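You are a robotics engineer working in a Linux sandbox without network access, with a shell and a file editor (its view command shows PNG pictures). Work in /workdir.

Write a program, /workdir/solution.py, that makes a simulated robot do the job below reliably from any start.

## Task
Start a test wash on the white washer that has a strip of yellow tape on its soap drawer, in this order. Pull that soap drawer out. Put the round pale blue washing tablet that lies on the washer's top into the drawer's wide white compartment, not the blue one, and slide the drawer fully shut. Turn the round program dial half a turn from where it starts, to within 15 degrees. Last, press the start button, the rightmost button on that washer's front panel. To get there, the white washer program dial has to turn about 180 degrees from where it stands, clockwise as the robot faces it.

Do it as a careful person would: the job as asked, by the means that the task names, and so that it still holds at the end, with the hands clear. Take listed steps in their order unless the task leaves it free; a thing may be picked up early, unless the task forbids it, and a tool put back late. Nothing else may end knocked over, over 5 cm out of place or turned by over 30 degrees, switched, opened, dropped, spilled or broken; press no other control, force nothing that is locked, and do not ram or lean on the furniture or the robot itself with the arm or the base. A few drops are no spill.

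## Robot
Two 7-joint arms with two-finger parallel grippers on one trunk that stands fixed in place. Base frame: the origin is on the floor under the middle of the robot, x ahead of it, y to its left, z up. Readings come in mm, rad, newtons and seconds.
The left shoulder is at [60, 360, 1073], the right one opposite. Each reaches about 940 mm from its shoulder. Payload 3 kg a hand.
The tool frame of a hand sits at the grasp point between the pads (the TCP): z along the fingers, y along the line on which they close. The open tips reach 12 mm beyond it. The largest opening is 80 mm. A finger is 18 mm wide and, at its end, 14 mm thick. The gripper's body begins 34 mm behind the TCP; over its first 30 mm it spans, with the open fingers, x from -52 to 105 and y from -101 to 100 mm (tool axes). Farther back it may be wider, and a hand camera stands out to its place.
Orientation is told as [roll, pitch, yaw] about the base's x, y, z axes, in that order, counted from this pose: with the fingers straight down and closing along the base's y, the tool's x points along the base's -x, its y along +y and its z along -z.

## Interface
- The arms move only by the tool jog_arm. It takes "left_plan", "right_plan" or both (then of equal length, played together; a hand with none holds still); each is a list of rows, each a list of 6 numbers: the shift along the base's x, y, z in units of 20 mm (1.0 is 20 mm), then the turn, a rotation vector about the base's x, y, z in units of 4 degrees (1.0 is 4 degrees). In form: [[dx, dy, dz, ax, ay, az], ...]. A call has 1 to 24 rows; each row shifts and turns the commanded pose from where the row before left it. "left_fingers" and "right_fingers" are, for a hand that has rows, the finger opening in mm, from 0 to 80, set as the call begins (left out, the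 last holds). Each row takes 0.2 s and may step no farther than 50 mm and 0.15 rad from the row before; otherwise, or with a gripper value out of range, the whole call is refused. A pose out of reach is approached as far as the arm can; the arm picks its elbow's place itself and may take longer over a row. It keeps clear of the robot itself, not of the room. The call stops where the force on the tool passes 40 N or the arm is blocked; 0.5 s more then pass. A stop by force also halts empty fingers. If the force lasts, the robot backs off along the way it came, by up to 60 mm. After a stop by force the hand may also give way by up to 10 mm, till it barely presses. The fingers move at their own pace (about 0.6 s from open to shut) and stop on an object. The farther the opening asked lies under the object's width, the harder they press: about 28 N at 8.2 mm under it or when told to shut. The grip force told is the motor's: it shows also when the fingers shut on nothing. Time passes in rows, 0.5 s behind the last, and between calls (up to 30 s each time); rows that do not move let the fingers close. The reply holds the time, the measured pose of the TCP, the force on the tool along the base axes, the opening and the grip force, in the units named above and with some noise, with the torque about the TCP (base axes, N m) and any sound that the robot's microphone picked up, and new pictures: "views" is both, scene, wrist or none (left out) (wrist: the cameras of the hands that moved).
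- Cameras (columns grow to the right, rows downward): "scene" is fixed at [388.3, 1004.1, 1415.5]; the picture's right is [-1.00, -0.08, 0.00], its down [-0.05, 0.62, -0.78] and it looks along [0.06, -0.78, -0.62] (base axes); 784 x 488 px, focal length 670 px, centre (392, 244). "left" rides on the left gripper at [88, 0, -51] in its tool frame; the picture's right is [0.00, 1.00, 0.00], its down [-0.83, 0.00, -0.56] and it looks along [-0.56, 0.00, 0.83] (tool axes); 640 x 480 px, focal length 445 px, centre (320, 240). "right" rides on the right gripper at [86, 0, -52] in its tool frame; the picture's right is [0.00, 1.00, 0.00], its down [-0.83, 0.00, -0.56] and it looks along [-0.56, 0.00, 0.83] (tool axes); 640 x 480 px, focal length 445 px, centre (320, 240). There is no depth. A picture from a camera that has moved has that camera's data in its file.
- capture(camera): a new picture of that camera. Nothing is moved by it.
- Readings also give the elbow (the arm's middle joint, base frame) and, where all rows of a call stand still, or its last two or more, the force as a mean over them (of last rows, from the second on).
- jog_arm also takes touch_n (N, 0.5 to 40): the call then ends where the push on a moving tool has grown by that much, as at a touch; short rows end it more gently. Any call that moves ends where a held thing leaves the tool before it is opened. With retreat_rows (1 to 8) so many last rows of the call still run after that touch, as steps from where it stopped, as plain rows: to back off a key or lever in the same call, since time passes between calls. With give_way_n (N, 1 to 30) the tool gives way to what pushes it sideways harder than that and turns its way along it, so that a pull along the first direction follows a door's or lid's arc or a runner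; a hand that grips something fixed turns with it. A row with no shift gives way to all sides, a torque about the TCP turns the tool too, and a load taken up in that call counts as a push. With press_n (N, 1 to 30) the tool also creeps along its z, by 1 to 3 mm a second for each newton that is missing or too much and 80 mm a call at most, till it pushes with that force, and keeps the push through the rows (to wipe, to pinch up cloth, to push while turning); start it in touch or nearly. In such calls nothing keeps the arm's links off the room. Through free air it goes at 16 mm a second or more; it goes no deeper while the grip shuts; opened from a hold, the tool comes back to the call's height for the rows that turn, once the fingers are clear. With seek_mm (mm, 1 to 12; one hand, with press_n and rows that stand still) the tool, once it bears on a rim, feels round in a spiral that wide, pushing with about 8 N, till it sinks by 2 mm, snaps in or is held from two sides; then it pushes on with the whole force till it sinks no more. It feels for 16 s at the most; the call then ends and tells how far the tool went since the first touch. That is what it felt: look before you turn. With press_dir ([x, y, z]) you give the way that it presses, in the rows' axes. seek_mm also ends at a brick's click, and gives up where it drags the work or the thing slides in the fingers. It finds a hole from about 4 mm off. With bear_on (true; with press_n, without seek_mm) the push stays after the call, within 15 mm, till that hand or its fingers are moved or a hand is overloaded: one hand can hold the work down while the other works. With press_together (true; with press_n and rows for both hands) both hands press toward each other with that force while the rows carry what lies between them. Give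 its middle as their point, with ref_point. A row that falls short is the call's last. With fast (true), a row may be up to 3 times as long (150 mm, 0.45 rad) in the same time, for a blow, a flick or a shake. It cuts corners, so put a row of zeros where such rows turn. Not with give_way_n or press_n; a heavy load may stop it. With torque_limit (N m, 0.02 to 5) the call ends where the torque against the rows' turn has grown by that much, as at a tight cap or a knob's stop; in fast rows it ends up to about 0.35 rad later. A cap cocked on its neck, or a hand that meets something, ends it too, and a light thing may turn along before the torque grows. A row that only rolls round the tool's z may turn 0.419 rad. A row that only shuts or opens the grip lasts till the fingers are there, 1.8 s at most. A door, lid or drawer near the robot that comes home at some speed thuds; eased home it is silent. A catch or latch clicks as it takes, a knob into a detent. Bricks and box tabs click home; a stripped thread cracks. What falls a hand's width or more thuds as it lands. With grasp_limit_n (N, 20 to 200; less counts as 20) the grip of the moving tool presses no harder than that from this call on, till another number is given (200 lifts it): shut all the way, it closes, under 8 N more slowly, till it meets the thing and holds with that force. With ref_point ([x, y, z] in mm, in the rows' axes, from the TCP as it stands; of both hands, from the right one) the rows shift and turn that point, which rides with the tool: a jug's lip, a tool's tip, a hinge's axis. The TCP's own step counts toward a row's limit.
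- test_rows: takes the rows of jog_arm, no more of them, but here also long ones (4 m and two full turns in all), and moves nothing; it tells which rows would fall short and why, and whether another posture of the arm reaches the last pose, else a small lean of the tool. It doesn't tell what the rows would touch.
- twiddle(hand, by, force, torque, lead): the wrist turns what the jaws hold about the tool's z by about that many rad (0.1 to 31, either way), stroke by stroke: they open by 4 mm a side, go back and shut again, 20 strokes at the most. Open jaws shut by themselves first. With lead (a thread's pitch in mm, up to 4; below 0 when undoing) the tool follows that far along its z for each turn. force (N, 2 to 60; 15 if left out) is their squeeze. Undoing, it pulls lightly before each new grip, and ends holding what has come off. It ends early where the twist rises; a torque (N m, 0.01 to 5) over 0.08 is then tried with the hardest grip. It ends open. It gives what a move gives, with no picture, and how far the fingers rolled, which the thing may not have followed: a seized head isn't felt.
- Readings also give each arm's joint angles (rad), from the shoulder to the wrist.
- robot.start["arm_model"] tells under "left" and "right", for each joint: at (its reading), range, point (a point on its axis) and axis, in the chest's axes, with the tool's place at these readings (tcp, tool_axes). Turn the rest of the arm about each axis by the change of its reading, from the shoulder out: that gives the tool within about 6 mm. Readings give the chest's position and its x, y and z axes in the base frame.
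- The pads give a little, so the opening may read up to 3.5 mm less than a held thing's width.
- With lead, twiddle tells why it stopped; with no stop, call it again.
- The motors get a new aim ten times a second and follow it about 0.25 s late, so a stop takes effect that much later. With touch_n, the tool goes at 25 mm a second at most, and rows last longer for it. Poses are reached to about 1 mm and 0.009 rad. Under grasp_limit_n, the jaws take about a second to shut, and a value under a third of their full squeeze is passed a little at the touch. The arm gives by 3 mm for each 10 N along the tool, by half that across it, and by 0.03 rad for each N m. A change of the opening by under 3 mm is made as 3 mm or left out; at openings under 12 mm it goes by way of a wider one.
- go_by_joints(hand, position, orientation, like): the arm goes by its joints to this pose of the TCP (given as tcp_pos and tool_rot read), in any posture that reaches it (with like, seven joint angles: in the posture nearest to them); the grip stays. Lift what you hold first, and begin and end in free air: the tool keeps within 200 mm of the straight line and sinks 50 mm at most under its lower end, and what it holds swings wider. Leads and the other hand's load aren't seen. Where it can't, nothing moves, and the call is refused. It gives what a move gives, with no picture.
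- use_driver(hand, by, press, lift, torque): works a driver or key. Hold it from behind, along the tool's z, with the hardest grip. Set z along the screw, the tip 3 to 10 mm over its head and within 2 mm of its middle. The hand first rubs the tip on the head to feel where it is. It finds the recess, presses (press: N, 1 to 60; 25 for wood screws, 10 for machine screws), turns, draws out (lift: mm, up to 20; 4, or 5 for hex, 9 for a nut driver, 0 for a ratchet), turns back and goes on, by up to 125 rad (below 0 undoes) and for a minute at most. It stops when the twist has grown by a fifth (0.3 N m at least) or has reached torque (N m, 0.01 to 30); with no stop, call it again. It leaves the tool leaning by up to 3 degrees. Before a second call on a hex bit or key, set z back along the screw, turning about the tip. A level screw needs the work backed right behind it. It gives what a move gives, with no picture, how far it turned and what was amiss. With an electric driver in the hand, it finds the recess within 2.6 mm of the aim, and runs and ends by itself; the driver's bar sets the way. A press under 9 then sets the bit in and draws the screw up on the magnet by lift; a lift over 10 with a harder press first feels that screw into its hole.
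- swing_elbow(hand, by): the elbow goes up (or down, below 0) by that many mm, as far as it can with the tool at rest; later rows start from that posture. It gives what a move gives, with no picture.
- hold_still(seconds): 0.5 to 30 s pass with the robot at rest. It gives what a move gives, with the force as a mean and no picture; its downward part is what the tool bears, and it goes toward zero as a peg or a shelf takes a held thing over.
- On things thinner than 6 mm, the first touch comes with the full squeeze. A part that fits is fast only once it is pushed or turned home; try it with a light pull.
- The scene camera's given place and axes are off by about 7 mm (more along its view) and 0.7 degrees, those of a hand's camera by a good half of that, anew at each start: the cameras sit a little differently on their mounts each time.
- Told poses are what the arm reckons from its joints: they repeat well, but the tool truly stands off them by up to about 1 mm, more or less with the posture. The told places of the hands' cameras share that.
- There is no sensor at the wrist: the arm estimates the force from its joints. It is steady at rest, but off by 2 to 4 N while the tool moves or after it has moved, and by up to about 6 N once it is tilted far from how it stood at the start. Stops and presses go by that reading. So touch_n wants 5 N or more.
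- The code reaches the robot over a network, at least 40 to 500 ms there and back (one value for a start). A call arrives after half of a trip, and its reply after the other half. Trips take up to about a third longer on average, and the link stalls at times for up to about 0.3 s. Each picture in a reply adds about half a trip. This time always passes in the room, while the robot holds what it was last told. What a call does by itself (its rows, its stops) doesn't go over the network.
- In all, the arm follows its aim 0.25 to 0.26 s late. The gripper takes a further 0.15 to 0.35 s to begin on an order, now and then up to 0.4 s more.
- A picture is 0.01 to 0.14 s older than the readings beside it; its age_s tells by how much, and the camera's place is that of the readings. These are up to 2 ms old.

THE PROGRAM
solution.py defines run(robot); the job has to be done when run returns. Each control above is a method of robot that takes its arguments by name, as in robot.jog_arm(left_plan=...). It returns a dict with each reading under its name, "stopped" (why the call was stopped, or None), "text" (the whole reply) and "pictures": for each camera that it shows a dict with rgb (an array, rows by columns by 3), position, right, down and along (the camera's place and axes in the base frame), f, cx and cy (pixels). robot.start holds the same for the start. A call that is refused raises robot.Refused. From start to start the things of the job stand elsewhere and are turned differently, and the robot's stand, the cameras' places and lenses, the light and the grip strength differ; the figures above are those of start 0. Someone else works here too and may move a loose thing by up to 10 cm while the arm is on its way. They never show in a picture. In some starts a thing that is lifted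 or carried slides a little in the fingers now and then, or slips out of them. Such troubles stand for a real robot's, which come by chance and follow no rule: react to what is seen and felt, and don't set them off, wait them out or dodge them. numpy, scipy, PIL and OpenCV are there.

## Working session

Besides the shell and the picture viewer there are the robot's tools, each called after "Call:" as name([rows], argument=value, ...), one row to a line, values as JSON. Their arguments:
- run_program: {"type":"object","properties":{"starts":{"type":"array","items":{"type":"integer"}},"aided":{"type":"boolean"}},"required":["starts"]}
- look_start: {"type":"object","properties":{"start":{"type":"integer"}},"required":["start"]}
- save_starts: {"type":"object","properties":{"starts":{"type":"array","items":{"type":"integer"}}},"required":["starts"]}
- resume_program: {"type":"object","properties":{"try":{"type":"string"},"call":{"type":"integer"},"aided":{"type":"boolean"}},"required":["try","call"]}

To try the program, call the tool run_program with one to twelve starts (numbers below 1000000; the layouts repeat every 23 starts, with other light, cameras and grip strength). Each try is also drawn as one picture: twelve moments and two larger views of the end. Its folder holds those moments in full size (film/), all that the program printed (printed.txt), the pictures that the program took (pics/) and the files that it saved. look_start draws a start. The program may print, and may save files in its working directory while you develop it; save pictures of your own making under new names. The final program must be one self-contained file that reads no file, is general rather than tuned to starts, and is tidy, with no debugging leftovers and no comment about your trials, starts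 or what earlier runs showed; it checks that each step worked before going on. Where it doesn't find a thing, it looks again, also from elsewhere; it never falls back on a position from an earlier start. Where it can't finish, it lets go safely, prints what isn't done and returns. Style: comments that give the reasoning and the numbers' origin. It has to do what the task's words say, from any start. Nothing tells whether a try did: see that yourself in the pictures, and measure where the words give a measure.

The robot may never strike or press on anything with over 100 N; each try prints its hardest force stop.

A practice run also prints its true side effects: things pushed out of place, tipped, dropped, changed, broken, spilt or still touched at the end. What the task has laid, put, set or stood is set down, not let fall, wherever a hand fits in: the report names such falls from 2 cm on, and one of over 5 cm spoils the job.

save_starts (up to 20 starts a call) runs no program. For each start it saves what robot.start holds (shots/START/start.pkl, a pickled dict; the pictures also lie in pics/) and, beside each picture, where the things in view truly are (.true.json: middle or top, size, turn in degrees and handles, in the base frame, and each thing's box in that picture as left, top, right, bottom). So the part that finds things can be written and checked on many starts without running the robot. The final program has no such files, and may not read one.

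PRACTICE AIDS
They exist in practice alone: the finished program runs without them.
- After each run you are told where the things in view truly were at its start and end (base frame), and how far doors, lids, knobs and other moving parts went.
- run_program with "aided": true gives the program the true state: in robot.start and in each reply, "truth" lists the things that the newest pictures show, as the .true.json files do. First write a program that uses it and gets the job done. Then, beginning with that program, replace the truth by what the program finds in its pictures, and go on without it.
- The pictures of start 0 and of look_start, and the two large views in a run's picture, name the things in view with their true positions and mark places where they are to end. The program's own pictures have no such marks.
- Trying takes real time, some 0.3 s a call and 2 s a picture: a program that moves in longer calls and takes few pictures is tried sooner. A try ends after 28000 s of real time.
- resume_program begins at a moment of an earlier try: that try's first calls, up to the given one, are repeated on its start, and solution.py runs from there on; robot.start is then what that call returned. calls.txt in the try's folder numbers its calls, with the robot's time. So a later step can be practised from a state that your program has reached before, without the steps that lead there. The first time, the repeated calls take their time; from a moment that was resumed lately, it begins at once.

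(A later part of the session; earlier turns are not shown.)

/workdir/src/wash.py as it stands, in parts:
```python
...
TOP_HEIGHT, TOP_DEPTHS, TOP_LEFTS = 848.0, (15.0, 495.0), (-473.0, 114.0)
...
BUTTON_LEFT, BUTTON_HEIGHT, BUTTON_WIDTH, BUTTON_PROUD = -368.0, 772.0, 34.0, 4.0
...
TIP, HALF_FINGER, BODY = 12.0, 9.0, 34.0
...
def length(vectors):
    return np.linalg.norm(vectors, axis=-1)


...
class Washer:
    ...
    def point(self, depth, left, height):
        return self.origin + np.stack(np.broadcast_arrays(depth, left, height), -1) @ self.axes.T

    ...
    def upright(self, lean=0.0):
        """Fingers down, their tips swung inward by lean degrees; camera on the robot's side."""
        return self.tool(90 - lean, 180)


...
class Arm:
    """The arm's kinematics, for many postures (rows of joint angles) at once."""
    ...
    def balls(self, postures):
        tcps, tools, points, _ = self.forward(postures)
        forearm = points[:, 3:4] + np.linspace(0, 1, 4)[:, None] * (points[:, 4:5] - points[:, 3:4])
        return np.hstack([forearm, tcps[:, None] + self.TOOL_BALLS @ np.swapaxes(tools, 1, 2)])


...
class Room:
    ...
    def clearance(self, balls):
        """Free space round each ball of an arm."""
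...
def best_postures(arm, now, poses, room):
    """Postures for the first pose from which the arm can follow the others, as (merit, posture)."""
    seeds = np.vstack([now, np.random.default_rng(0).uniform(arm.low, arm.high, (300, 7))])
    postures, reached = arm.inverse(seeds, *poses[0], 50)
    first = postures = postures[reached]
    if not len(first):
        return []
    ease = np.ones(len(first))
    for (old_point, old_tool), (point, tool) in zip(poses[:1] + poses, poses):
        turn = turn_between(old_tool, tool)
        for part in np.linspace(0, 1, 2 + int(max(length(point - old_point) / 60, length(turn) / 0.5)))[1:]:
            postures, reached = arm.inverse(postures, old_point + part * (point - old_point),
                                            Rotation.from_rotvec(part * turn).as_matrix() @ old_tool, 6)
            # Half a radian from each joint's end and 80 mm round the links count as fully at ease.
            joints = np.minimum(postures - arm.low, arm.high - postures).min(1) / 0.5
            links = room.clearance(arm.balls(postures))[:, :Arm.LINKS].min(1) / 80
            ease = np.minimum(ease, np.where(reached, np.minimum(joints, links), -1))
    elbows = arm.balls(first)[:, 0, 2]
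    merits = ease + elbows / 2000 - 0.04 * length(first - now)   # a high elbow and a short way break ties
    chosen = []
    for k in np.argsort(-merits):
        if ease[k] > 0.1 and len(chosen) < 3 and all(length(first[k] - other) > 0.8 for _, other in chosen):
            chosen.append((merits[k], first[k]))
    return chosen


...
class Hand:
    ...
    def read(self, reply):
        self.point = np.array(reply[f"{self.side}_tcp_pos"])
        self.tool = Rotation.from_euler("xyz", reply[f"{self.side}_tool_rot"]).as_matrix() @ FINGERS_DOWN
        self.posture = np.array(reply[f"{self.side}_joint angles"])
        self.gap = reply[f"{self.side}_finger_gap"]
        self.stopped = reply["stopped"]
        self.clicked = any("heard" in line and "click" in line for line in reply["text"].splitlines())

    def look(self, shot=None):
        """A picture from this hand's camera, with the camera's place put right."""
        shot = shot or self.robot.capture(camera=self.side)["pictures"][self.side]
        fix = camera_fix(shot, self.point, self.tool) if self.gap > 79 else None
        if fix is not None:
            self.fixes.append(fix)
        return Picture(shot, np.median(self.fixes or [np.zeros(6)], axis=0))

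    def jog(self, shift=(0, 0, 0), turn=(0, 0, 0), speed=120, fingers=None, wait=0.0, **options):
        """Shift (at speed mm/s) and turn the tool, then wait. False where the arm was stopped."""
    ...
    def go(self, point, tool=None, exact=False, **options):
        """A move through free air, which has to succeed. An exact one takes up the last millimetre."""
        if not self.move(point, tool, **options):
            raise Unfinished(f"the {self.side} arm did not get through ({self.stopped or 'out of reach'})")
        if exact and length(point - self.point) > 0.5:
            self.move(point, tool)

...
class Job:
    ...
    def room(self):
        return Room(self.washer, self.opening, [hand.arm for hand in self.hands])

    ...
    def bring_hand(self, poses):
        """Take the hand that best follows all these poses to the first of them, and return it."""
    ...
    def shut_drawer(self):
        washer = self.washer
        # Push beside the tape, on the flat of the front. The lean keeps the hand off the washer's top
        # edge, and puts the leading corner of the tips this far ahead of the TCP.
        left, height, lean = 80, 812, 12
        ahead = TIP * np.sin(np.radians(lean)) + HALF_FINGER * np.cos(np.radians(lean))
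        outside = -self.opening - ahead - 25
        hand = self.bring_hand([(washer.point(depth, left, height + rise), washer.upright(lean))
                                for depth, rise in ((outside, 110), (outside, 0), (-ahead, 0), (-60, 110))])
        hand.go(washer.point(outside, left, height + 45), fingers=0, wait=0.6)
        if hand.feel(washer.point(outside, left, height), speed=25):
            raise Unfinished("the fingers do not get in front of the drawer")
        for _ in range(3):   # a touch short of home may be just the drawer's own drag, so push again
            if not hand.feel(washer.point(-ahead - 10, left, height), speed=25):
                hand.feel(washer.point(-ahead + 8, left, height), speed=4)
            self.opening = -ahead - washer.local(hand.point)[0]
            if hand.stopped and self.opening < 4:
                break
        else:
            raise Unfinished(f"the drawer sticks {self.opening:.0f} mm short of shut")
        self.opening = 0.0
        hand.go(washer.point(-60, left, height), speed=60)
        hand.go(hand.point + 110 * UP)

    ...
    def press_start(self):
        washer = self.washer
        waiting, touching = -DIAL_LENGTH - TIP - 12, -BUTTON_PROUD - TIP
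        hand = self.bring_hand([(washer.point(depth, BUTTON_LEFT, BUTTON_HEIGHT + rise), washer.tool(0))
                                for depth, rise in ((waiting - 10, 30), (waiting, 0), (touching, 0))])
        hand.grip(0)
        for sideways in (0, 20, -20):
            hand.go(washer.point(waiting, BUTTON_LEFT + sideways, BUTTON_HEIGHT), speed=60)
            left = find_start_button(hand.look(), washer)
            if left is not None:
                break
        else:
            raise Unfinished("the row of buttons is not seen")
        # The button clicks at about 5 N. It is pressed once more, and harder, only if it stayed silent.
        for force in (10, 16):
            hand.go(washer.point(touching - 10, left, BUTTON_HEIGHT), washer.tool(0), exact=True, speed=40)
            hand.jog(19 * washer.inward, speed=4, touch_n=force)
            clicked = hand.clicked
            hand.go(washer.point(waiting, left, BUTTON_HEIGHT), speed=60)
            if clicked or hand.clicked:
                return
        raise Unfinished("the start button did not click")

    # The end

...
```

```bash
cd /workdir; cut -c1-215 runs/016_start0/printed.txt | sed 's/  */ /g; s/move<go<//; s/travel<take_posture/trav/; s/<<module>//' | head -135
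```

```text
 0.0 l __init__<__init__<init [ 361.1 406.7 1049.1] F [0. 0. 0.] g 79.9 q [ 0.08 -0.8 -0.23 2.82 -0.18 1.11 -0. ]
 0.0 r __init__<__init__<init [ 407.9 47.7 1080.9] F [0. 0. 0.] g 79.9 q [ 0.78 -0.04 0.09 2.09 0.01 1.09 0.86]
 > camera_fix [-0.4 5.8 -4.2 -0.1 -0.1 -0.2]
 > camera_fix [ 0.7 -0.6 -5.6 -0. -0. -0.1]
 > fit_washer [523.25 523.45 -0.4 ]
Done: find the washer.
 > best_postures [(0.71, '[-0.67 0.55 -0.06 2.75 2.41 1.62 -0.08]'), (0.69, '[-1.28 0.62 0.41 2.72 2.25 1.39 -0.27]'), (0.67, '[ 1.68 -0.68 -2.6 2.7 2.21 1.3 -0.33]')]
 > best_postures []
 > best_postures [(1.39, '[ 0.72 -1.22 -0.7 2.62 -0.65 1.63 0.39]'), (1.35, '[ 0.17 -0.93 -0.37 2.66 -0.3 1.39 -0. ]'), (1.34, '[-1.44 -1.29 0.74 2.6 0.71 1.7 -1.08]')]
 > free_route (2, '[ 0.72 -1.22 -0.7 2.62 -0.65 1.63 0.39]')
 2.4 r trav<rest [ -88.9 -775.1 1186.2] F [-0.2 -0.2 -0.9] g 79.9 q [ 0.7 -0.62 -0.27 2.36 -0.3 1.35 0.6 ]
 4.3 r trav<rest [-176.5 -975.2 1122.9] F [ 0.9 -1. -0.4] g 79.9 q [ 0.67 -1.18 -0.68 2.62 -0.62 1.6 0.35]
 > free_route (4, '[-0.67 0.55 -0.06 2.75 2.41 1.62 -0.08]')
 6.4 l trav<bring_hand [-238.2 -177.6 914.4] F [ 2. -0.1 0.7] g 79.9 q [-0.09 -0.26 -0.26 2.85 0.45 1.29 -0.02]
 8.3 l trav<bring_hand [-213.4 -214.3 872.1] F [1.6 1.7 0.9] g 79.9 q [-0.28 0.15 -0.23 2.85 1.09 1.43 -0.04]
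 10.3 l trav<bring_hand [-129. -152.3 829.5] F [ 1.2 2.5 -0.1] g 79.9 q [-0.47 0.42 -0.17 2.82 1.75 1.55 -0.07]
 12.2 l trav<bring_hand [-75.1 0.7 801.6] F [-0.6 1.9 -0.1] g 79.9 q [-0.67 0.55 -0.06 2.75 2.42 1.62 -0.08]
 13.6 l bring_hand [-75.1 -0.6 802.7] F [-0.5 2.6 -0.1] g 79.9 q [-0.67 0.55 -0.05 2.75 2.42 1.62 -0.08]
 14.8 l draw_by_recess [-74.6 -0.4 761.8] F [-1.3 3.4 0.9] g 79.9 q [-0.68 0.71 -0.05 2.67 2.41 1.69 -0.13]
 15.8 l draw_by_recess [-75.6 0.8 761.9] F [-1.4 4.1 0.3] g 79.9 q [-0.68 0.71 -0.06 2.67 2.41 1.68 -0.13]
 > camera_fix [-1.2 6. -4.9 -0.1 -0.1 -0.2]
 > fit_washer [516.85 519.97 -0.04]
 18.2 l draw_by_recess [-21.2 -0.6 762.1] F [-0.1 3.2 -0.6] g 0.0 q [-0.64 0.71 0.02 2.59 2.51 1.6 -0.11]
 19.2 l draw_by_recess [-22.5 0.1 762.1] F [-0.8 3.8 -0.7] g 0.0 q [-0.65 0.7 0.02 2.59 2.52 1.59 -0.1 ]
 22.6 l feel<draw_by_recess<open_drawer [ 2.4 0.2 761.8] F [-1.1 3.4 -2. ] g 0.0 q [-0.63 0.71 0.05 2.54 2.56 1.54 -0.08]
 25.5 l feel<draw_by_recess<open_drawer [ 2.5 0.2 758.3] F [-0.5 2.5 1. ] g 0.0 q [-0.63 0.72 0.05 2.53 2.56 1.55 -0.09] stopped in row 10 (left hand): the force on the tool changed by as much as w
 26.5 l draw_by_recess<open_drawer [ 2.5 0.3 758.3] F [-1.7 2.3 6.3] g 0.0 q [-0.63 0.73 0.05 2.53 2.55 1.56 -0.09]
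 29.3 l draw_by_recess<open_drawer [-76.3 -0. 758.5] F [2.6 4. 5.1] g 0.0 q [-0.7 0.73 -0.05 2.68 2.4 1.71 -0.15]
 30.4 l draw_by_recess<open_drawer [-77.6 -0. 760. ] F [ 0.3 3.8 -1.4] g 0.0 q [-0.7 0.72 -0.05 2.69 2.4 1.7 -0.15]
 32.0 l draw_by_recess [-108. -0.1 760.6] F [1. 4. 0.3] g 0.0 q [-0.72 0.72 -0.1 2.73 2.33 1.75 -0.18]
 > drawer_opening 77.05801252763348
 34.4 l draw_by_recess [-107.5 -0.1 870.1] F [-0.4 3.7 -1.8] g 0.0 q [-0.7 0.22 -0.1 2.95 2.34 1.52 -0. ]
 > best_postures [(1.07, '[-0.35 0.02 -0.08 2.46 0. 0.66 -0.43]'), (1.06, '[-1.05 0.03 0.63 2.46 -0.03 0.66 -0.41]'), (1.06, '[ 0.3 0.03 -0.72 2.46 0.04 0.66 -0.45]')]
 > best_postures []
 > free_route (4, '[-0.35 0.02 -0.08 2.46 0. 0.66 -0.43]')
 36.5 l trav<bring_hand [ -43.2 56.4 1001.4] F [0.8 3.6 0.3] g 0.0 q [-0.71 0.01 -0.18 2.66 1.81 1.43 -0.18]
 38.3 l trav<bring_hand [ -48.8 64. 1029.9] F [ 1. 1.3 -1.7] g 0.0 q [-0.69 -0.09 -0.17 2.48 1.25 1.28 -0.32]
 40.1 l trav<bring_hand [-59.5 74.4 990.6] F [-0.3 -0.7 0.2] g 0.0 q [-0.63 -0.09 -0.07 2.42 0.66 1.01 -0.41]
 42.0 l trav<bring_hand [-20.6 38.1 926.3] F [0. 0.1 0.2] g 0.0 q [-0.5 0.03 0.07 2.45 -0.01 0.66 -0.42]
 43.4 l bring_hand [-21.2 38.4 928.1] F [-0.3 -0.3 0. ] g 0.0 q [-0.5 0.02 0.07 2.46 -0. 0.65 -0.42]
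 45.5 l draw_to_stop [-21.6 38. 871.4] F [-0.5 -0.8 -0.3] g 0.0 q [-0.49 0.15 0.06 2.48 -0.02 0.5 -0.41]
 48.1 l feel<draw_to_stop<open_drawer [-20.6 37.9 827.5] F [-0.1 0.1 -0.3] g 0.0 q [-0.48 0.27 0.05 2.47 -0.03 0.4 -0.4 ]
 52.9 l feel<draw_to_stop<open_drawer [-116.9 37.2 827.6] F [ 1.1 0.6 -1.1] g 0.0 q [-0.56 0.1 0.03 2.75 -0.01 0.28 -0.52]
 56.5 l feel<draw_to_stop<open_drawer [-125.8 37.5 827.5] F [1.5 0.2 0.4] g 0.0 q [-0.56 0.09 0.02 2.77 -0. 0.28 -0.53] stopped in row 14 (left hand): the force on the tool changed by as much as w
 57.7 l draw_to_stop [-118.2 37.9 827.5] F [-1.4 0.1 0.7] g 0.0 q [-0.56 0.1 0.02 2.75 -0.01 0.28 -0.52]
 59.5 l draw_to_stop [-118.3 37.8 926.9] F [-0.3 -0.5 -0.5] g 0.0 q [-0.55 -0.21 0.02 2.74 0.01 0.61 -0.53]
Done: pull the drawer out.
 > tablet_in [662.9 391.5 861.5]
 > best_postures [(0.88, '[-0.16 0.28 0.12 1.83 -0.04 1.14 -0.03]'), (0.87, '[ 0.41 0.31 -0.5 1.83 0.15 1.15 -0.15]'), (0.87, '[-0.72 0.36 0.75 1.82 -0.26 1.17 0.12]')]
 > best_postures []
 > free_route (2, '[-0.16 0.28 0.12 1.83 -0.04 1.14 -0.03]')
 62.9 l trav<bring_hand [ 29.9 -15.4 975.8] F [-0.4 -0.4 0.2] g 0.0 q [-0.42 0.03 0.14 2.29 -0.02 0.88 -0.28]
 64.6 l trav<bring_hand [ 145.6 -128.1 1016.6] F [-1.8 0.8 -0.6] g 0.0 q [-0.16 0.27 0.12 1.83 -0.04 1.15 -0.03]
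 66.7 l bring_hand [ 146.6 -128.9 1015.3] F [-0.8 0.7 -0.8] g 0.0 q [-0.16 0.28 0.12 1.83 -0.04 1.14 -0.03]
 69.5 l grip<pick_tablet<load_tablet [ 146.6 -128.7 1015.3] F [-0.7 0.9 -1. ] g 79.6 q [-0.16 0.28 0.12 1.83 -0.04 1.14 -0.03]
 > camera_fix [-0.4 5.8 -4.8 -0.1 -0.1 -0.2]
 > tablet_in [686.8 395.3 861.5]
 71.1 l move<pick_tablet<load_tablet [ 169.5 -124.2 1016. ] F [-0.2 -1.6 -0.8] g 79.6 q [-0.16 0.35 0.12 1.72 -0.04 1.18 -0.03]
 > camera_fix [-0.3 5.7 -5.5 -0.1 -0.1 -0.2]
 > tablet_in [687.2 395.4 861.5]
 73.3 l move<pick_tablet<load_tablet [ 170.8 -125.8 936.1] F [-0.3 -0.7 -0.5] g 79.6 q [-0.14 0.45 0.1 1.79 -0.07 1.01 -0. ]
 > camera_fix [-1. 5.7 -5.5 -0.1 -0.1 -0.2]
 > tablet_in [686.4 395.3 861.5]
 75.1 l move<pick_tablet<load_tablet [ 169.5 -124. 893.9] F [0.3 0.6 1.1] g 79.6 q [-0.15 0.5 0.1 1.82 -0.06 0.93 -0.02]
 > camera_fix [-0.3 5.4 -5.1 -0.1 -0.1 -0.2]
 > tablet_in [685.7 394.8 861.5]
 77.6 l feel<pick_tablet<load_tablet [ 169. -124.9 866.3] F [-0.2 0. 0.4] g 79.6 q [-0.14 0.55 0.1 1.83 -0.07 0.87 -0.02]
 80.2 l grip<pick_tablet<load_tablet [ 168.9 -124.9 866.3] F [-0.1 0. 0.1] g 42.8 q [-0.14 0.55 0.1 1.83 -0.07 0.87 -0.02]
 81.3 l move<carry_tablet<load_tablet [ 168.9 -124.7 881.1] F [-0.4 -0.5 -2.4] g 42.8 q [-0.15 0.52 0.1 1.83 -0.07 0.9 -0.02]
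 83.9 l move<carry_tablet<load_tablet [ 59.8 37.4 881.1] F [ 1. -2.1 -1.5] g 42.8 q [-0.36 0.34 0.01 2.13 -0.05 0.77 -0.33]
 85.9 l move<carry_tablet<load_tablet [-75. 38.7 881. ] F [ 2.1 0.2 -1. ] g 42.8 q [-0.42 0.04 -0.05 2.57 -0.07 0.62 -0.41]
 87.1 l move<carry_tablet<load_tablet [-75.3 37.6 839.7] F [ 0.1 -0.4 -0.3] g 42.8 q [-0.42 0.16 -0.05 2.57 -0.07 0.51 -0.41]
 91.0 l feel<carry_tablet<load_tablet [-74.8 38. 780.9] F [ 0.2 -0.5 0.8] g 42.8 q [-0.42 0.34 -0.05 2.54 -0.08 0.36 -0.4 ]
 93.2 l grip<carry_tablet<load_tablet [-74.9 38. 780.9] F [ 0.2 -0.4 1.2] g 50.8 q [-0.42 0.34 -0.05 2.54 -0.08 0.36 -0.4 ]
 96.4 l load_tablet [-75.1 37.1 917.8] F [-0.1 -0.6 -1.1] g 50.8 q [-0.41 -0.05 -0.06 2.56 -0.07 0.73 -0.41]
 98.4 l tablet_in_drawer [-75.2 38.2 917.4] F [ 1.1 -0.9 -1.1] g 79.9 q [-0.41 -0.04 -0.06 2.55 -0.07 0.73 -0.41]
 > camera_fix None
 > tablet_in [445.6 558.7 759.5]
Done: put the tablet in.
 > best_postures [(0.9, '[-1.79 -0.75 1.14 2.87 1.19 0.89 -1.64]'), (0.88, '[ 0.26 -1.01 -1.35 2.87 -1.19 0.89 -0.05]'), (0.87, '[ 1.4 0.69 -2.05 2.87 1.14 0.83 -1.61]')]
 > best_postures []
 > free_route (2, '[-1.79 -0.75 1.14 2.87 1.19 0.89 -1.64]')
 101.3 l trav<bring_hand [-118. 34.7 974.2] F [ 0.7 -0.2 -0.9] g 79.9 q [-1.04 -0.39 0.48 2.72 0.53 0.79 -1. ]
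 103.4 l trav<bring_hand [-206. 79.7 922.3] F [ 1. 0.9 -0.1] g 79.9 q [-1.73 -0.68 1.08 2.88 1.13 0.82 -1.61]
 104.8 l bring_hand [-205.9 79.8 922.4] F [0.8 0. 0. ] g 79.9 q [-1.72 -0.68 1.08 2.88 1.14 0.81 -1.6 ]
 106.8 l shut_drawer [-206.8 80.5 856.5] F [ 0.3 0.8 -0.5] g 0.0 q [-1.97 -0.36 1.39 2.86 1.26 0.48 -1.74]
 109.4 l feel<shut_drawer [-206. 80. 811.7] F [ 1.1 -0.6 0.6] g 0.0 q [-2.52 -0.33 1.97 2.79 1.51 0.4 -1.96]
 115.0 l feel<shut_drawer [-86. 79.5 811.8] F [-1. 0.4 -1.4] g 0.0 q [-2.54 -0.53 2.12 2.53 1.42 0.51 -1.65]
 118.5 l feel<shut_drawer [-20.3 79.7 812.1] F [-0.6 0.2 0.2] g 0.0 q [-2.57 -0.64 2.17 2.37 1.36 0.58 -1.49]
 123.0 l feel<shut_drawer [ -9.9 80. 812.5] F [-1.3 0.2 0. ] g 0.0 q [-2.57 -0.66 2.17 2.35 1.35 0.59 -1.46] heard: click stopped in row 18 (left hand): the force on the tool changed by
 124.8 l shut_drawer [-59.3 79.1 811.3] F [ 0.6 0.3 -0.4] g 0.0 q [-2.53 -0.59 2.13 2.47 1.41 0.55 -1.58]
 126.7 l shut_drawer [-60.2 80.2 921.3] F [ 0.9 1.2 -0.8] g 0.0 q [-2.02 -0.41 1.52 2.56 0.95 0.63 -1.25]
Done: shut the drawer.
 > best_postures [(0.77, '[-1.66 1.17 0.92 2.89 2.58 1.2 -1.06]'), (0.65, '[ 1.29 0.55 -0.83 2.92 -2.72 1.36 0.43]'), (0.63, '[ 1.66 -0.94 -2.2 2.92 2.69 1.33 -0.84]')]
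 > best_postures [(0.97, '[ 1.2 1.13 0.09 1.19 -1.73 1.26 -0.84]'), (0.83, '[ 1.53 1.19 -0.44 1.2 -1.29 1.01 -0.85]'), (0.77, '[ 0.88 1.24 0.62 1.22 -2.16 1.52 -0.92]')]
 > free_route (3, '[-1.66 1.17 0.92 2.89 2.58 1.2 -1.06]')
 128.8 l trav<bring_hand [-135.3 40.2 868.6] F [-0.3 1.3 1.4] g 0.0 q [-1.95 -0.07 1.2 2.77 1.5 0.79 -1.03]
 130.7 l trav<bring_hand [-106.3 -64.4 845.8] F [ 0.4 3.4 -0.1] g 0.0 q [-1.82 0.46 0.99 2.88 2.04 0.99 -0.96]
 132.9 l trav<bring_hand [ -58.2 -190.5 836.8] F [ 1. 3.9 -0.3] g 0.0 q [-1.65 1.16 0.92 2.89 2.59 1.21 -1.04]
 134.2 l bring_hand [ -58.1 -189.2 837. ] F [0. 4. 0.4] g 0.0 q [-1.66 1.16 0.92 2.89 2.59 1.21 -1.04]
 137.1 l grip<turn_dial [ -58.1 -189.1 837. ] F [0. 3.9 0.4] g 79.9 q [-1.66 1.16 0.92 2.89 2.59 1.21 -1.04]
 139.1 l turn_dial [ -47.5 -190.1 777.7] F [-0.4 4.1 0.7] g 79.9 q [-1.46 1.33 0.66 2.7 2.25 1.39 -0.98]
 > camera_fix [-0.5 5.5 -4.7 -0.1 -0. -0.2]
 > find_dial -190.25
 > pointer_angle 0.0
 143.2 l turn_dial [ -47.5 -190.2 776. ] F [-1.2 3.4 -1.3] g 79.9 q [-1.65 1.49 0.67 2.67 2.16 1.21 0.47]
 144.2 l turn_dial [ -47.6 -190.2 776.9] F [-0.5 4.1 -1.7] g 79.9 q [-1.65 1.49 0.67 2.67 2.15 1.22 0.47]
 146.6 l feel<turn_dial [ -18.4 -190.3 776.8] F [-0.7 3.5 -0.2] g 79.9 q [-1.55 1.47 0.73 2.62 2.24 1.25 0.5 ]
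 149.1 l grip<turn_dial [ -18.6 -190.6 777.4] F [-0.1 4.1 5.1] g 51.5 q [-1.55 1.47 0.73 2.62 2.23 1.25 0.5 ]
 154.8 l turn_dial<_run_code [ -19.4 -189.7 776.3] F [-4.7 5.8 -0.5] g 51.5 q [-0.93 0.98 0.56 2.7 2.62 1.71 -1.86] heard: click, click, click, click
 156.5 l turn_dial<_run_code [ -19.8 -189.7 776.3] F [-3.9 5.5 -2. ] g 51.5 q [-0.9 0.97 0.55 2.7 2.63 1.73 -2.19]
 159.3 l grip<turn_dial [ -19.9 -189.7 776.3] F [-0.3 2.5 -0.8] g 79.9 q [-0.9 0.97 0.55 2.7 2.63 1.73 -2.19]
 160.7 l turn_dial [ -46.6 -190.8 777.3] F [ 0.9 3.4 -0.8] g 79.9 q [-0.9 0.97 0.51 2.76 2.59 1.79 -2.2 ]
 164.4 l turn_dial [ -47.4 -190.9 777.6] F [-0.5 3.8 -0.5] g 79.9 q [-1.28 1.2 0.62 2.72 2.33 1.55 -0.87]
 > camera_fix [-0.5 5.6 -4.4 -0.1 -0.1 -0.2]
 > pointer_angle 179.0
Done: turn the dial.
 > best_postures [(1.13, '[ 0.77 0.63 0.06 2.64 -2.32 1.68 0.07]'), (1.12, '[ 1.34 0.7 -0.4 2.6 -2.14 1.42 0.24]'), (1.1, '[-1.38 -0.89 2.43 2.57 -2.01 1.14 0.37]')]
 > best_postures [(1.19, '[ 1.33 0.9 -0.15 1.86 -1.84 1.34 -0.34]'), (1.18, '[ 0.81 0.94 0.41 1.89 -2.16 1.67 -0.46]'), (1.15, '[ 1.93 1.18 -0.82 1.86 -1.38 0.84 -0.32]')]
 > free_route (9, '[ 0.77 0.63 0.06 2.64 -2.32 1.68 0.07]')
 167.6 l trav<bring_hand [-161. -371.5 1079.5] F [ 2.8 2.2 -1. ] g 79.9 q [-1.47 1.05 1.28 2.81 1.3 1.4 -0.48]
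 169.4 l trav<bring_hand [-298.8 -399. 1055.8] F [2.7 0.3 0.7] g 79.9 q [-1.52 0.99 1.6 2.86 0.66 1.31 -0.26]
 171.6 l trav<bring_hand [-341.2 -349.3 941.5] F [-0.2 -1.6 1.4] g 79.9 q [-1.49 0.89 1.89 2.9 -0.18 1.25 0. ]
 173.5 l trav<bring_hand [-278.9 -327.5 894. ] F [-2.8 -0.3 0.7] g 79.9 q [-1.33 0.79 2. 2.92 -0.86 1.23 0.18]
 > free_route (4, '[ 1.34 0.7 -0.4 2.6 -2.14 1.42 0.24]')
 176.1 l trav<bring_hand [-242.1 -320.4 814.7] F [-2.3 0.6 -0.2] g 79.9 q [-0.62 0.62 1.35 2.72 -1.07 1.29 0.1 ]
 178.2 l trav<bring_hand [-176.7 -297.9 764.8] F [-1.3 1.4 -0.2] g 79.9 q [ 0.04 0.6 0.74 2.59 -1.38 1.39 0.11]
 180.3 l trav<bring_hand [-102.1 -309.7 764.9] F [-2.3 3. -1.7] g 79.9 q [ 0.7 0.61 0.16 2.56 -1.73 1.42 0.15]
 182.4 l trav<bring_hand [ -58.1 -367.9 802.2] F [ 0.8 4.2 -1.2] g 79.9 q [ 1.32 0.69 -0.38 2.61 -2.15 1.43 0.23]
 183.7 l bring_hand [ -58. -367.7 802.2] F [ 0.8 4.1 -1.2] g 79.9 q [ 1.32 0.69 -0.38 2.61 -2.15 1.43 0.23]
 186.7 l grip<press_start [ -57.9 -368.2 802.2] F [ 0.2 4.3 -1. ] g 0.0 q [ 1.32 0.69 -0.38 2.61 -2.15 1.43 0.23]
 188.2 l press_start [ -48.1 -368.2 771.3] F [-1.3 3.7 -0.2] g 0.0 q [ 1.29 0.81 -0.35 2.52 -2.14 1.44 0.26]
 > find_start_button -365.75
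 190.1 l press_start [ -25.4 -364.8 771.6] F [-1. 2.8 0.9] g 0.0 q [ 1.26 0.82 -0.39 2.49 -2.19 1.41 0.26]
 191.1 l press_start [ -26.6 -366.1 773.2] F [-0.5 2.7 0.4] g 0.0 q [ 1.26 0.81 -0.38 2.49 -2.19 1.41 0.26]
```

View /workdir/runs/016_start0/film.png

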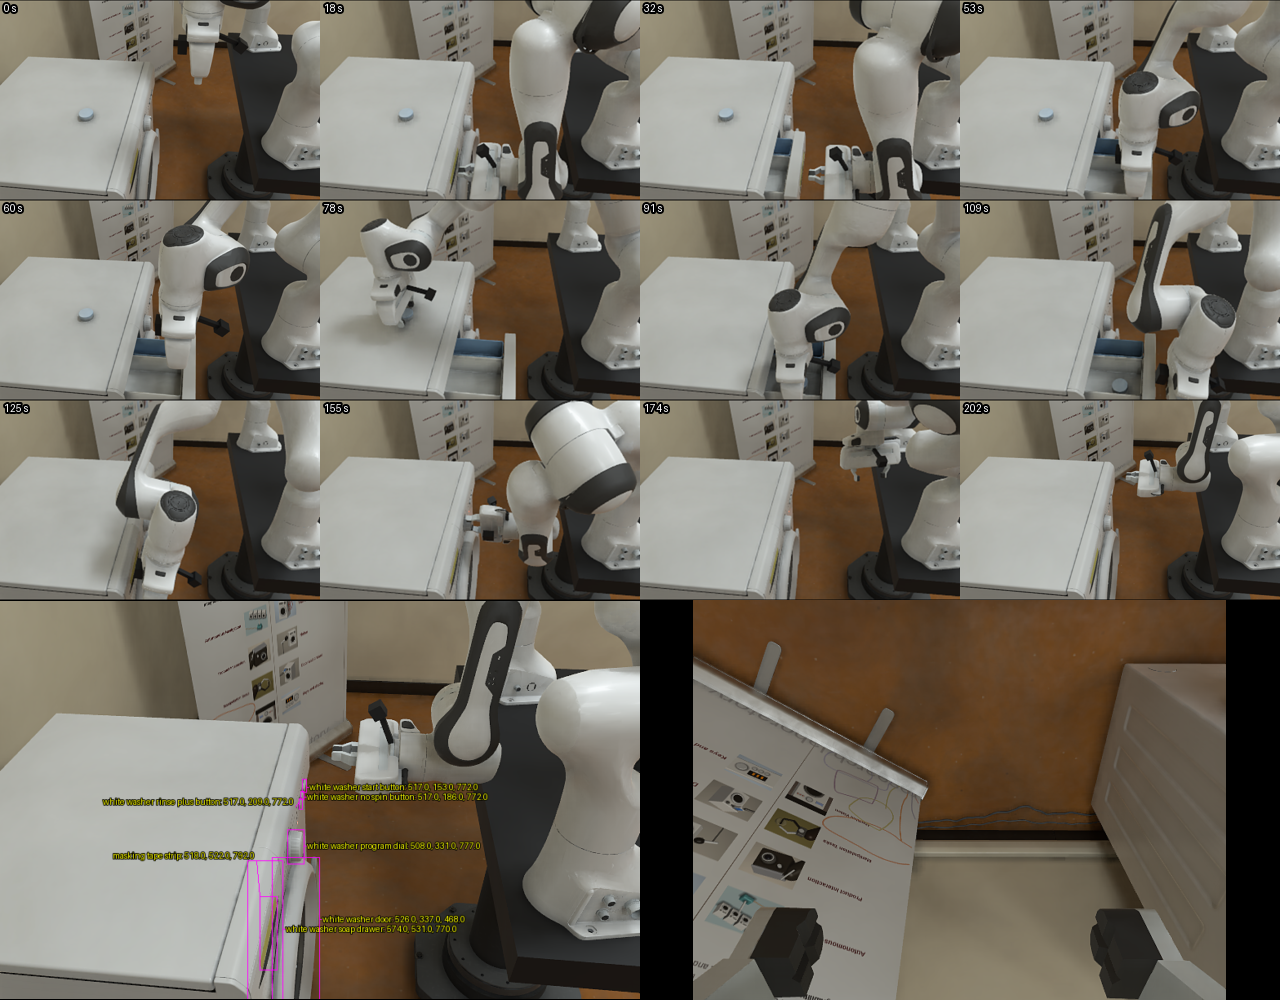

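```bash
cd /workdir; python3 - <<'EOF'
s=open('src/wash.py').read()
def rep(a,b):
    global s
    assert s.count(a)==1,(s.count(a),a); s=s.replace(a,b)
rep("""            # Half a radian from each joint's end and 80 mm round the links count as fully at ease.
            joints = np.minimum(postures - arm.low, arm.high - postures).min(1) / 0.5
            links = room.clearance(arm.balls(postures))[:, :Arm.LINKS].min(1) / 80
""","""            # 0.3 rad from each joint's end and 60 mm round the links count as fully at ease.
            joints = np.minimum(postures - arm.low, arm.high - postures).min(1) / 0.3
            links = room.clearance(arm.balls(postures))[:, :Arm.LINKS].min(1) / 60
""")
rep("merits = ease + elbows / 2000 - 0.04 * length(first - now)   # a high elbow and a short way break ties",
    "merits = ease + elbows / 2000 - 0.2 * length(first - now)   # a high elbow and a short way count too")
rep("""        # Push beside the tape, on the flat of the front. The lean keeps the hand off the washer's top
        # edge, and puts the leading corner of the tips this far ahead of the TCP.
        left, height, lean = 80, 812, 12
        ahead = TIP * np.sin(np.radians(lean)) + HALF_FINGER * np.cos(np.radians(lean))
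        outside = -self.opening - ahead - 25
        hand = self.bring_hand([(washer.point(depth, left, height + rise), washer.upright(lean))
                                for depth, rise in ((outside, 110), (outside, 0), (-ahead, 0), (-60, 110))])
""","""        # Push beside the tape, so high that the gripper's body passes over the washer's top.
        left, height = 80, TOP_HEIGHT + 6 - BODY
        ahead = HALF_FINGER
        outside = -self.opening - ahead - 20
        hand = self.bring_hand([(washer.point(depth, left, height + rise), washer.upright())
                                for depth, rise in ((outside, 80), (outside, 0), (-ahead, 0), (-60, 110))])
""")
rep("""            hand.jog(19 * washer.inward, speed=4, touch_n=force)
            clicked = hand.clicked
            hand.go(washer.point(waiting, left, BUTTON_HEIGHT), speed=60)
""","""            hand.jog(19 * washer.inward, speed=4, touch_n=force)
            clicked = hand.clicked
            hand.jog(2.5 * washer.inward)
            hand.look()
            hand.go(washer.point(waiting, left, BUTTON_HEIGHT), speed=60)
            hand.look()
            self.robot.hold_still(seconds=5); hand.look()
""")
open('src/wash.py','w').write(s)
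EOF
cat src/wash.py dev/debug.py > solution.py
cat > dev/log.sh <<'EOF'
#!/bin/bash
# usage: log.sh run  -> compact log
cut -c1-230 /workdir/runs/$1*/printed.txt | sed 's/  */ /g; s/move<go<//; s/travel<take_posture/trav/; s/<<module>//; s/<_run_code//; s/the force on the tool changed.*/TOUCH/; s/<open_drawer//; s/<load_tablet//'
EOF
chmod +x dev/log.sh
```

```text
(no output)
```

Call:
run_program(starts=[5], aided=true)

```text
start 5: the program ran to its end; ended at 203 s after 102 calls; force stops 0; side effects: none; picture: runs/017_start5/film.png
truly, at the start (base frame, mm): white washer soap drawer middle [711.0, -29.0, 770.0], slid to 0.0 (shut 0.0, open 170.0); washing tablet middle [694.0, -206.0, 857.0], turned -135.0 degrees; white washer program dial middle [522.0, -125.0, 777.0], turned to 0.0 degrees (shut 0.0, open 324.0); white washer start button middle [403.0, -257.0, 772.0], slid to -0.0 (shut 0.0, open 2.0); white washer no spin button middle [426.0, -234.0, 772.0], slid to -0.0 (shut 0.0, open 2.0); white washer rinse plus button middle [442.0, -217.0, 772.0], slid to -0.0 (shut 0.0, open 2.0); masking tape strip middle [665.0, 3.0, 792.0], turned -135.0 degrees
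truly, at the end (base frame, mm): white washer soap drawer middle [711.0, -29.0, 770.0], slid to -0.0 (shut 0.0, open 170.0); white washer program dial middle [522.0, -125.0, 777.0], turned to 180.1 degrees (shut 0.0, open 324.0); white washer start button middle [403.0, -257.0, 772.0], slid to -0.0 (shut 0.0, open 2.0); white washer no spin button middle [426.0, -234.0, 772.0], slid to -0.0 (shut 0.0, open 2.0); white washer rinse plus button middle [442.0, -217.0, 772.0], slid to -0.0 (shut 0.0, open 2.0); white washer softener bay middle [724.0, -136.0, 771.0], slid to -0.0 (shut 0.0, open 12.0); masking tape strip middle [665.0, 3.0, 792.0], turned -135.0 degrees; white washer door middle [540.0, -133.0, 468.0], turned to 0.0 degrees (shut 0.0, open 135.0)
truly, parts that move: white washer soap drawer slides from 0 (shut) to 170 (open) mm: 0 at the start, 0 to 170 on the way, -0 at the end; white washer program dial turns from 0 (shut) to 324 (open) degrees: 0 at the start, 0 to 180.1 on the way, 180.1 at the end; white washer start button slides from 0 (shut) to 2 (open) mm: -0 at the start, -0 to 2 on the way, -0 at the end; white washer no spin button slides from 0 (shut) to 2 (open) mm: -0 at the start, -0 to -0 on the way, -0 at the end; white washer rinse plus button slides from 0 (shut) to 2 (open) mm: -0 at the start, -0 to -0 on the way, -0 at the end; white washer door turns from 0 (shut) to 135 (open) degrees: 0 at the start, 0 to 0 on the way, 0 at the end; white washer softener bay slides from 0 (shut) to 12 (open) mm: -0 at the start, -0 to -0 on the way, -0 at the end; white washer drum turns from 0 (shut) to 360 (open) degrees: -0 at the start, -0 to -0 on the way, -0 at the end
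es [(0.28, '[ 1.39  0.78 -0.17  2.12 -2.66  1.3  -0.01]'), (0.2, '[ 1.9   0.97 -0.65  2.08 -2.45  1.08  0.28]'), (0.19, '[-0.96 -1.23  2.23  2.04 -2.32  0.86  0.5 ]')]
       > best_postures [(0.84, '[ 1.07  0.65  0.    2.51 -1.27  1.57  0.01]'), (0.76, '[ 0.52  0.74  0.49  2.49 -1.44  1.89  0.07]'), (0.74, '[ 1.7   0.75 -0.52  2.54 -1.04  1.23 -0.11]')]
       > free_route (2, '[ 1.07  0.65  0.    2.51 -1.27  1.57  0.01]')
 170.5 r travel<take_posture<bring_hand         [-271.4  -82.5  960.3] F [ 2.4 -0.6  1.9] g 80.0 q [ 1.12  0.56  0.2   1.92 -1.5   1.62  0.16]
 173.3 r travel<take_posture<bring_hand         [ -58.5 -367.5  802.6] F [ 2.2 -1.8  2. ] g 80.0 q [ 1.06  0.65  0.02  2.51 -1.27  1.58  0.01]
 175.6 r move<go<bring_hand                     [ -58.1 -368.6  801.2] F [ 1.9 -1.9  1.5] g 80.0 q [ 1.06  0.65  0.02  2.5  -1.26  1.58  0.01]
 178.4 r grip<press_start<<module>              [ -57.5 -368.3  801.3] F [ 1.9 -1.3  1.8] g 0.0 q [ 1.06  0.65  0.01  2.5  -1.27  1.58  0.01]
 179.9 r move<go<press_start                    [ -47.8 -368.3  772.2] F [-0.6 -0.8  1.9] g 0.0 q [ 1.05  0.75 -0.    2.45 -1.29  1.55  0.06]
       > find_start_button -368.375
 182.0 r move<go<press_start                    [ -26.3 -368.8  772.2] F [ 0.9 -0.5 -0.2] g 0.0 q [ 1.03  0.75 -0.04  2.47 -1.35  1.53  0.07]
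 183.1 r move<go<press_start                    [ -25.8 -368.4  771.4] F [ 0.7 -0.4  0.8] g 0.0 q [ 1.03  0.75 -0.04  2.47 -1.35  1.53  0.07]
 188.8 r press_start<<module><_run_code         [ -11.5 -367.6  771.6] F [-0.4  2.1  0.5] g 0.0 q [ 1.01  0.75 -0.06  2.47 -1.39  1.52  0.07] heard: click stopped in row 24 (right hand): the force on the tool changed by as much as was asked; the commanded pose now lies on the row's line, as far along as the tool g
 189.9 r press_start<<module><_run_code         [ -10.9 -367.6  771.6] F [-3.2  4.6  1.4] g 0.0 q [ 1.01  0.75 -0.06  2.47 -1.39  1.52  0.07]
 192.1 r move<go<press_start                    [ -45.2 -369.1  772. ] F [1.3 0.1 1.5] g 0.0 q [ 1.04  0.75 -0.    2.46 -1.31  1.55  0.06]
Done: press start.
 200.6 r move<withdraw<<module>                 [ -52.1 -368.3  772. ] F [ 0.7 -0.1  1.8] g 0.0 q [ 1.09  0.75 -0.02  2.45 -1.28  1.54  0.05] right hand out of reach, approached as far as the arm can: row 2 (row 2: the arm would meet the robot's body; short by 7.0 mm and 0.0 rad)
 203.0 r move<withdraw<<module>                 [ -51.6 -369.2  852.1] F [ 1.1 -1.5  2. ] g 0.0 q [ 1.09  0.47 -0.02  2.61 -1.28  1.58 -0.07]
```

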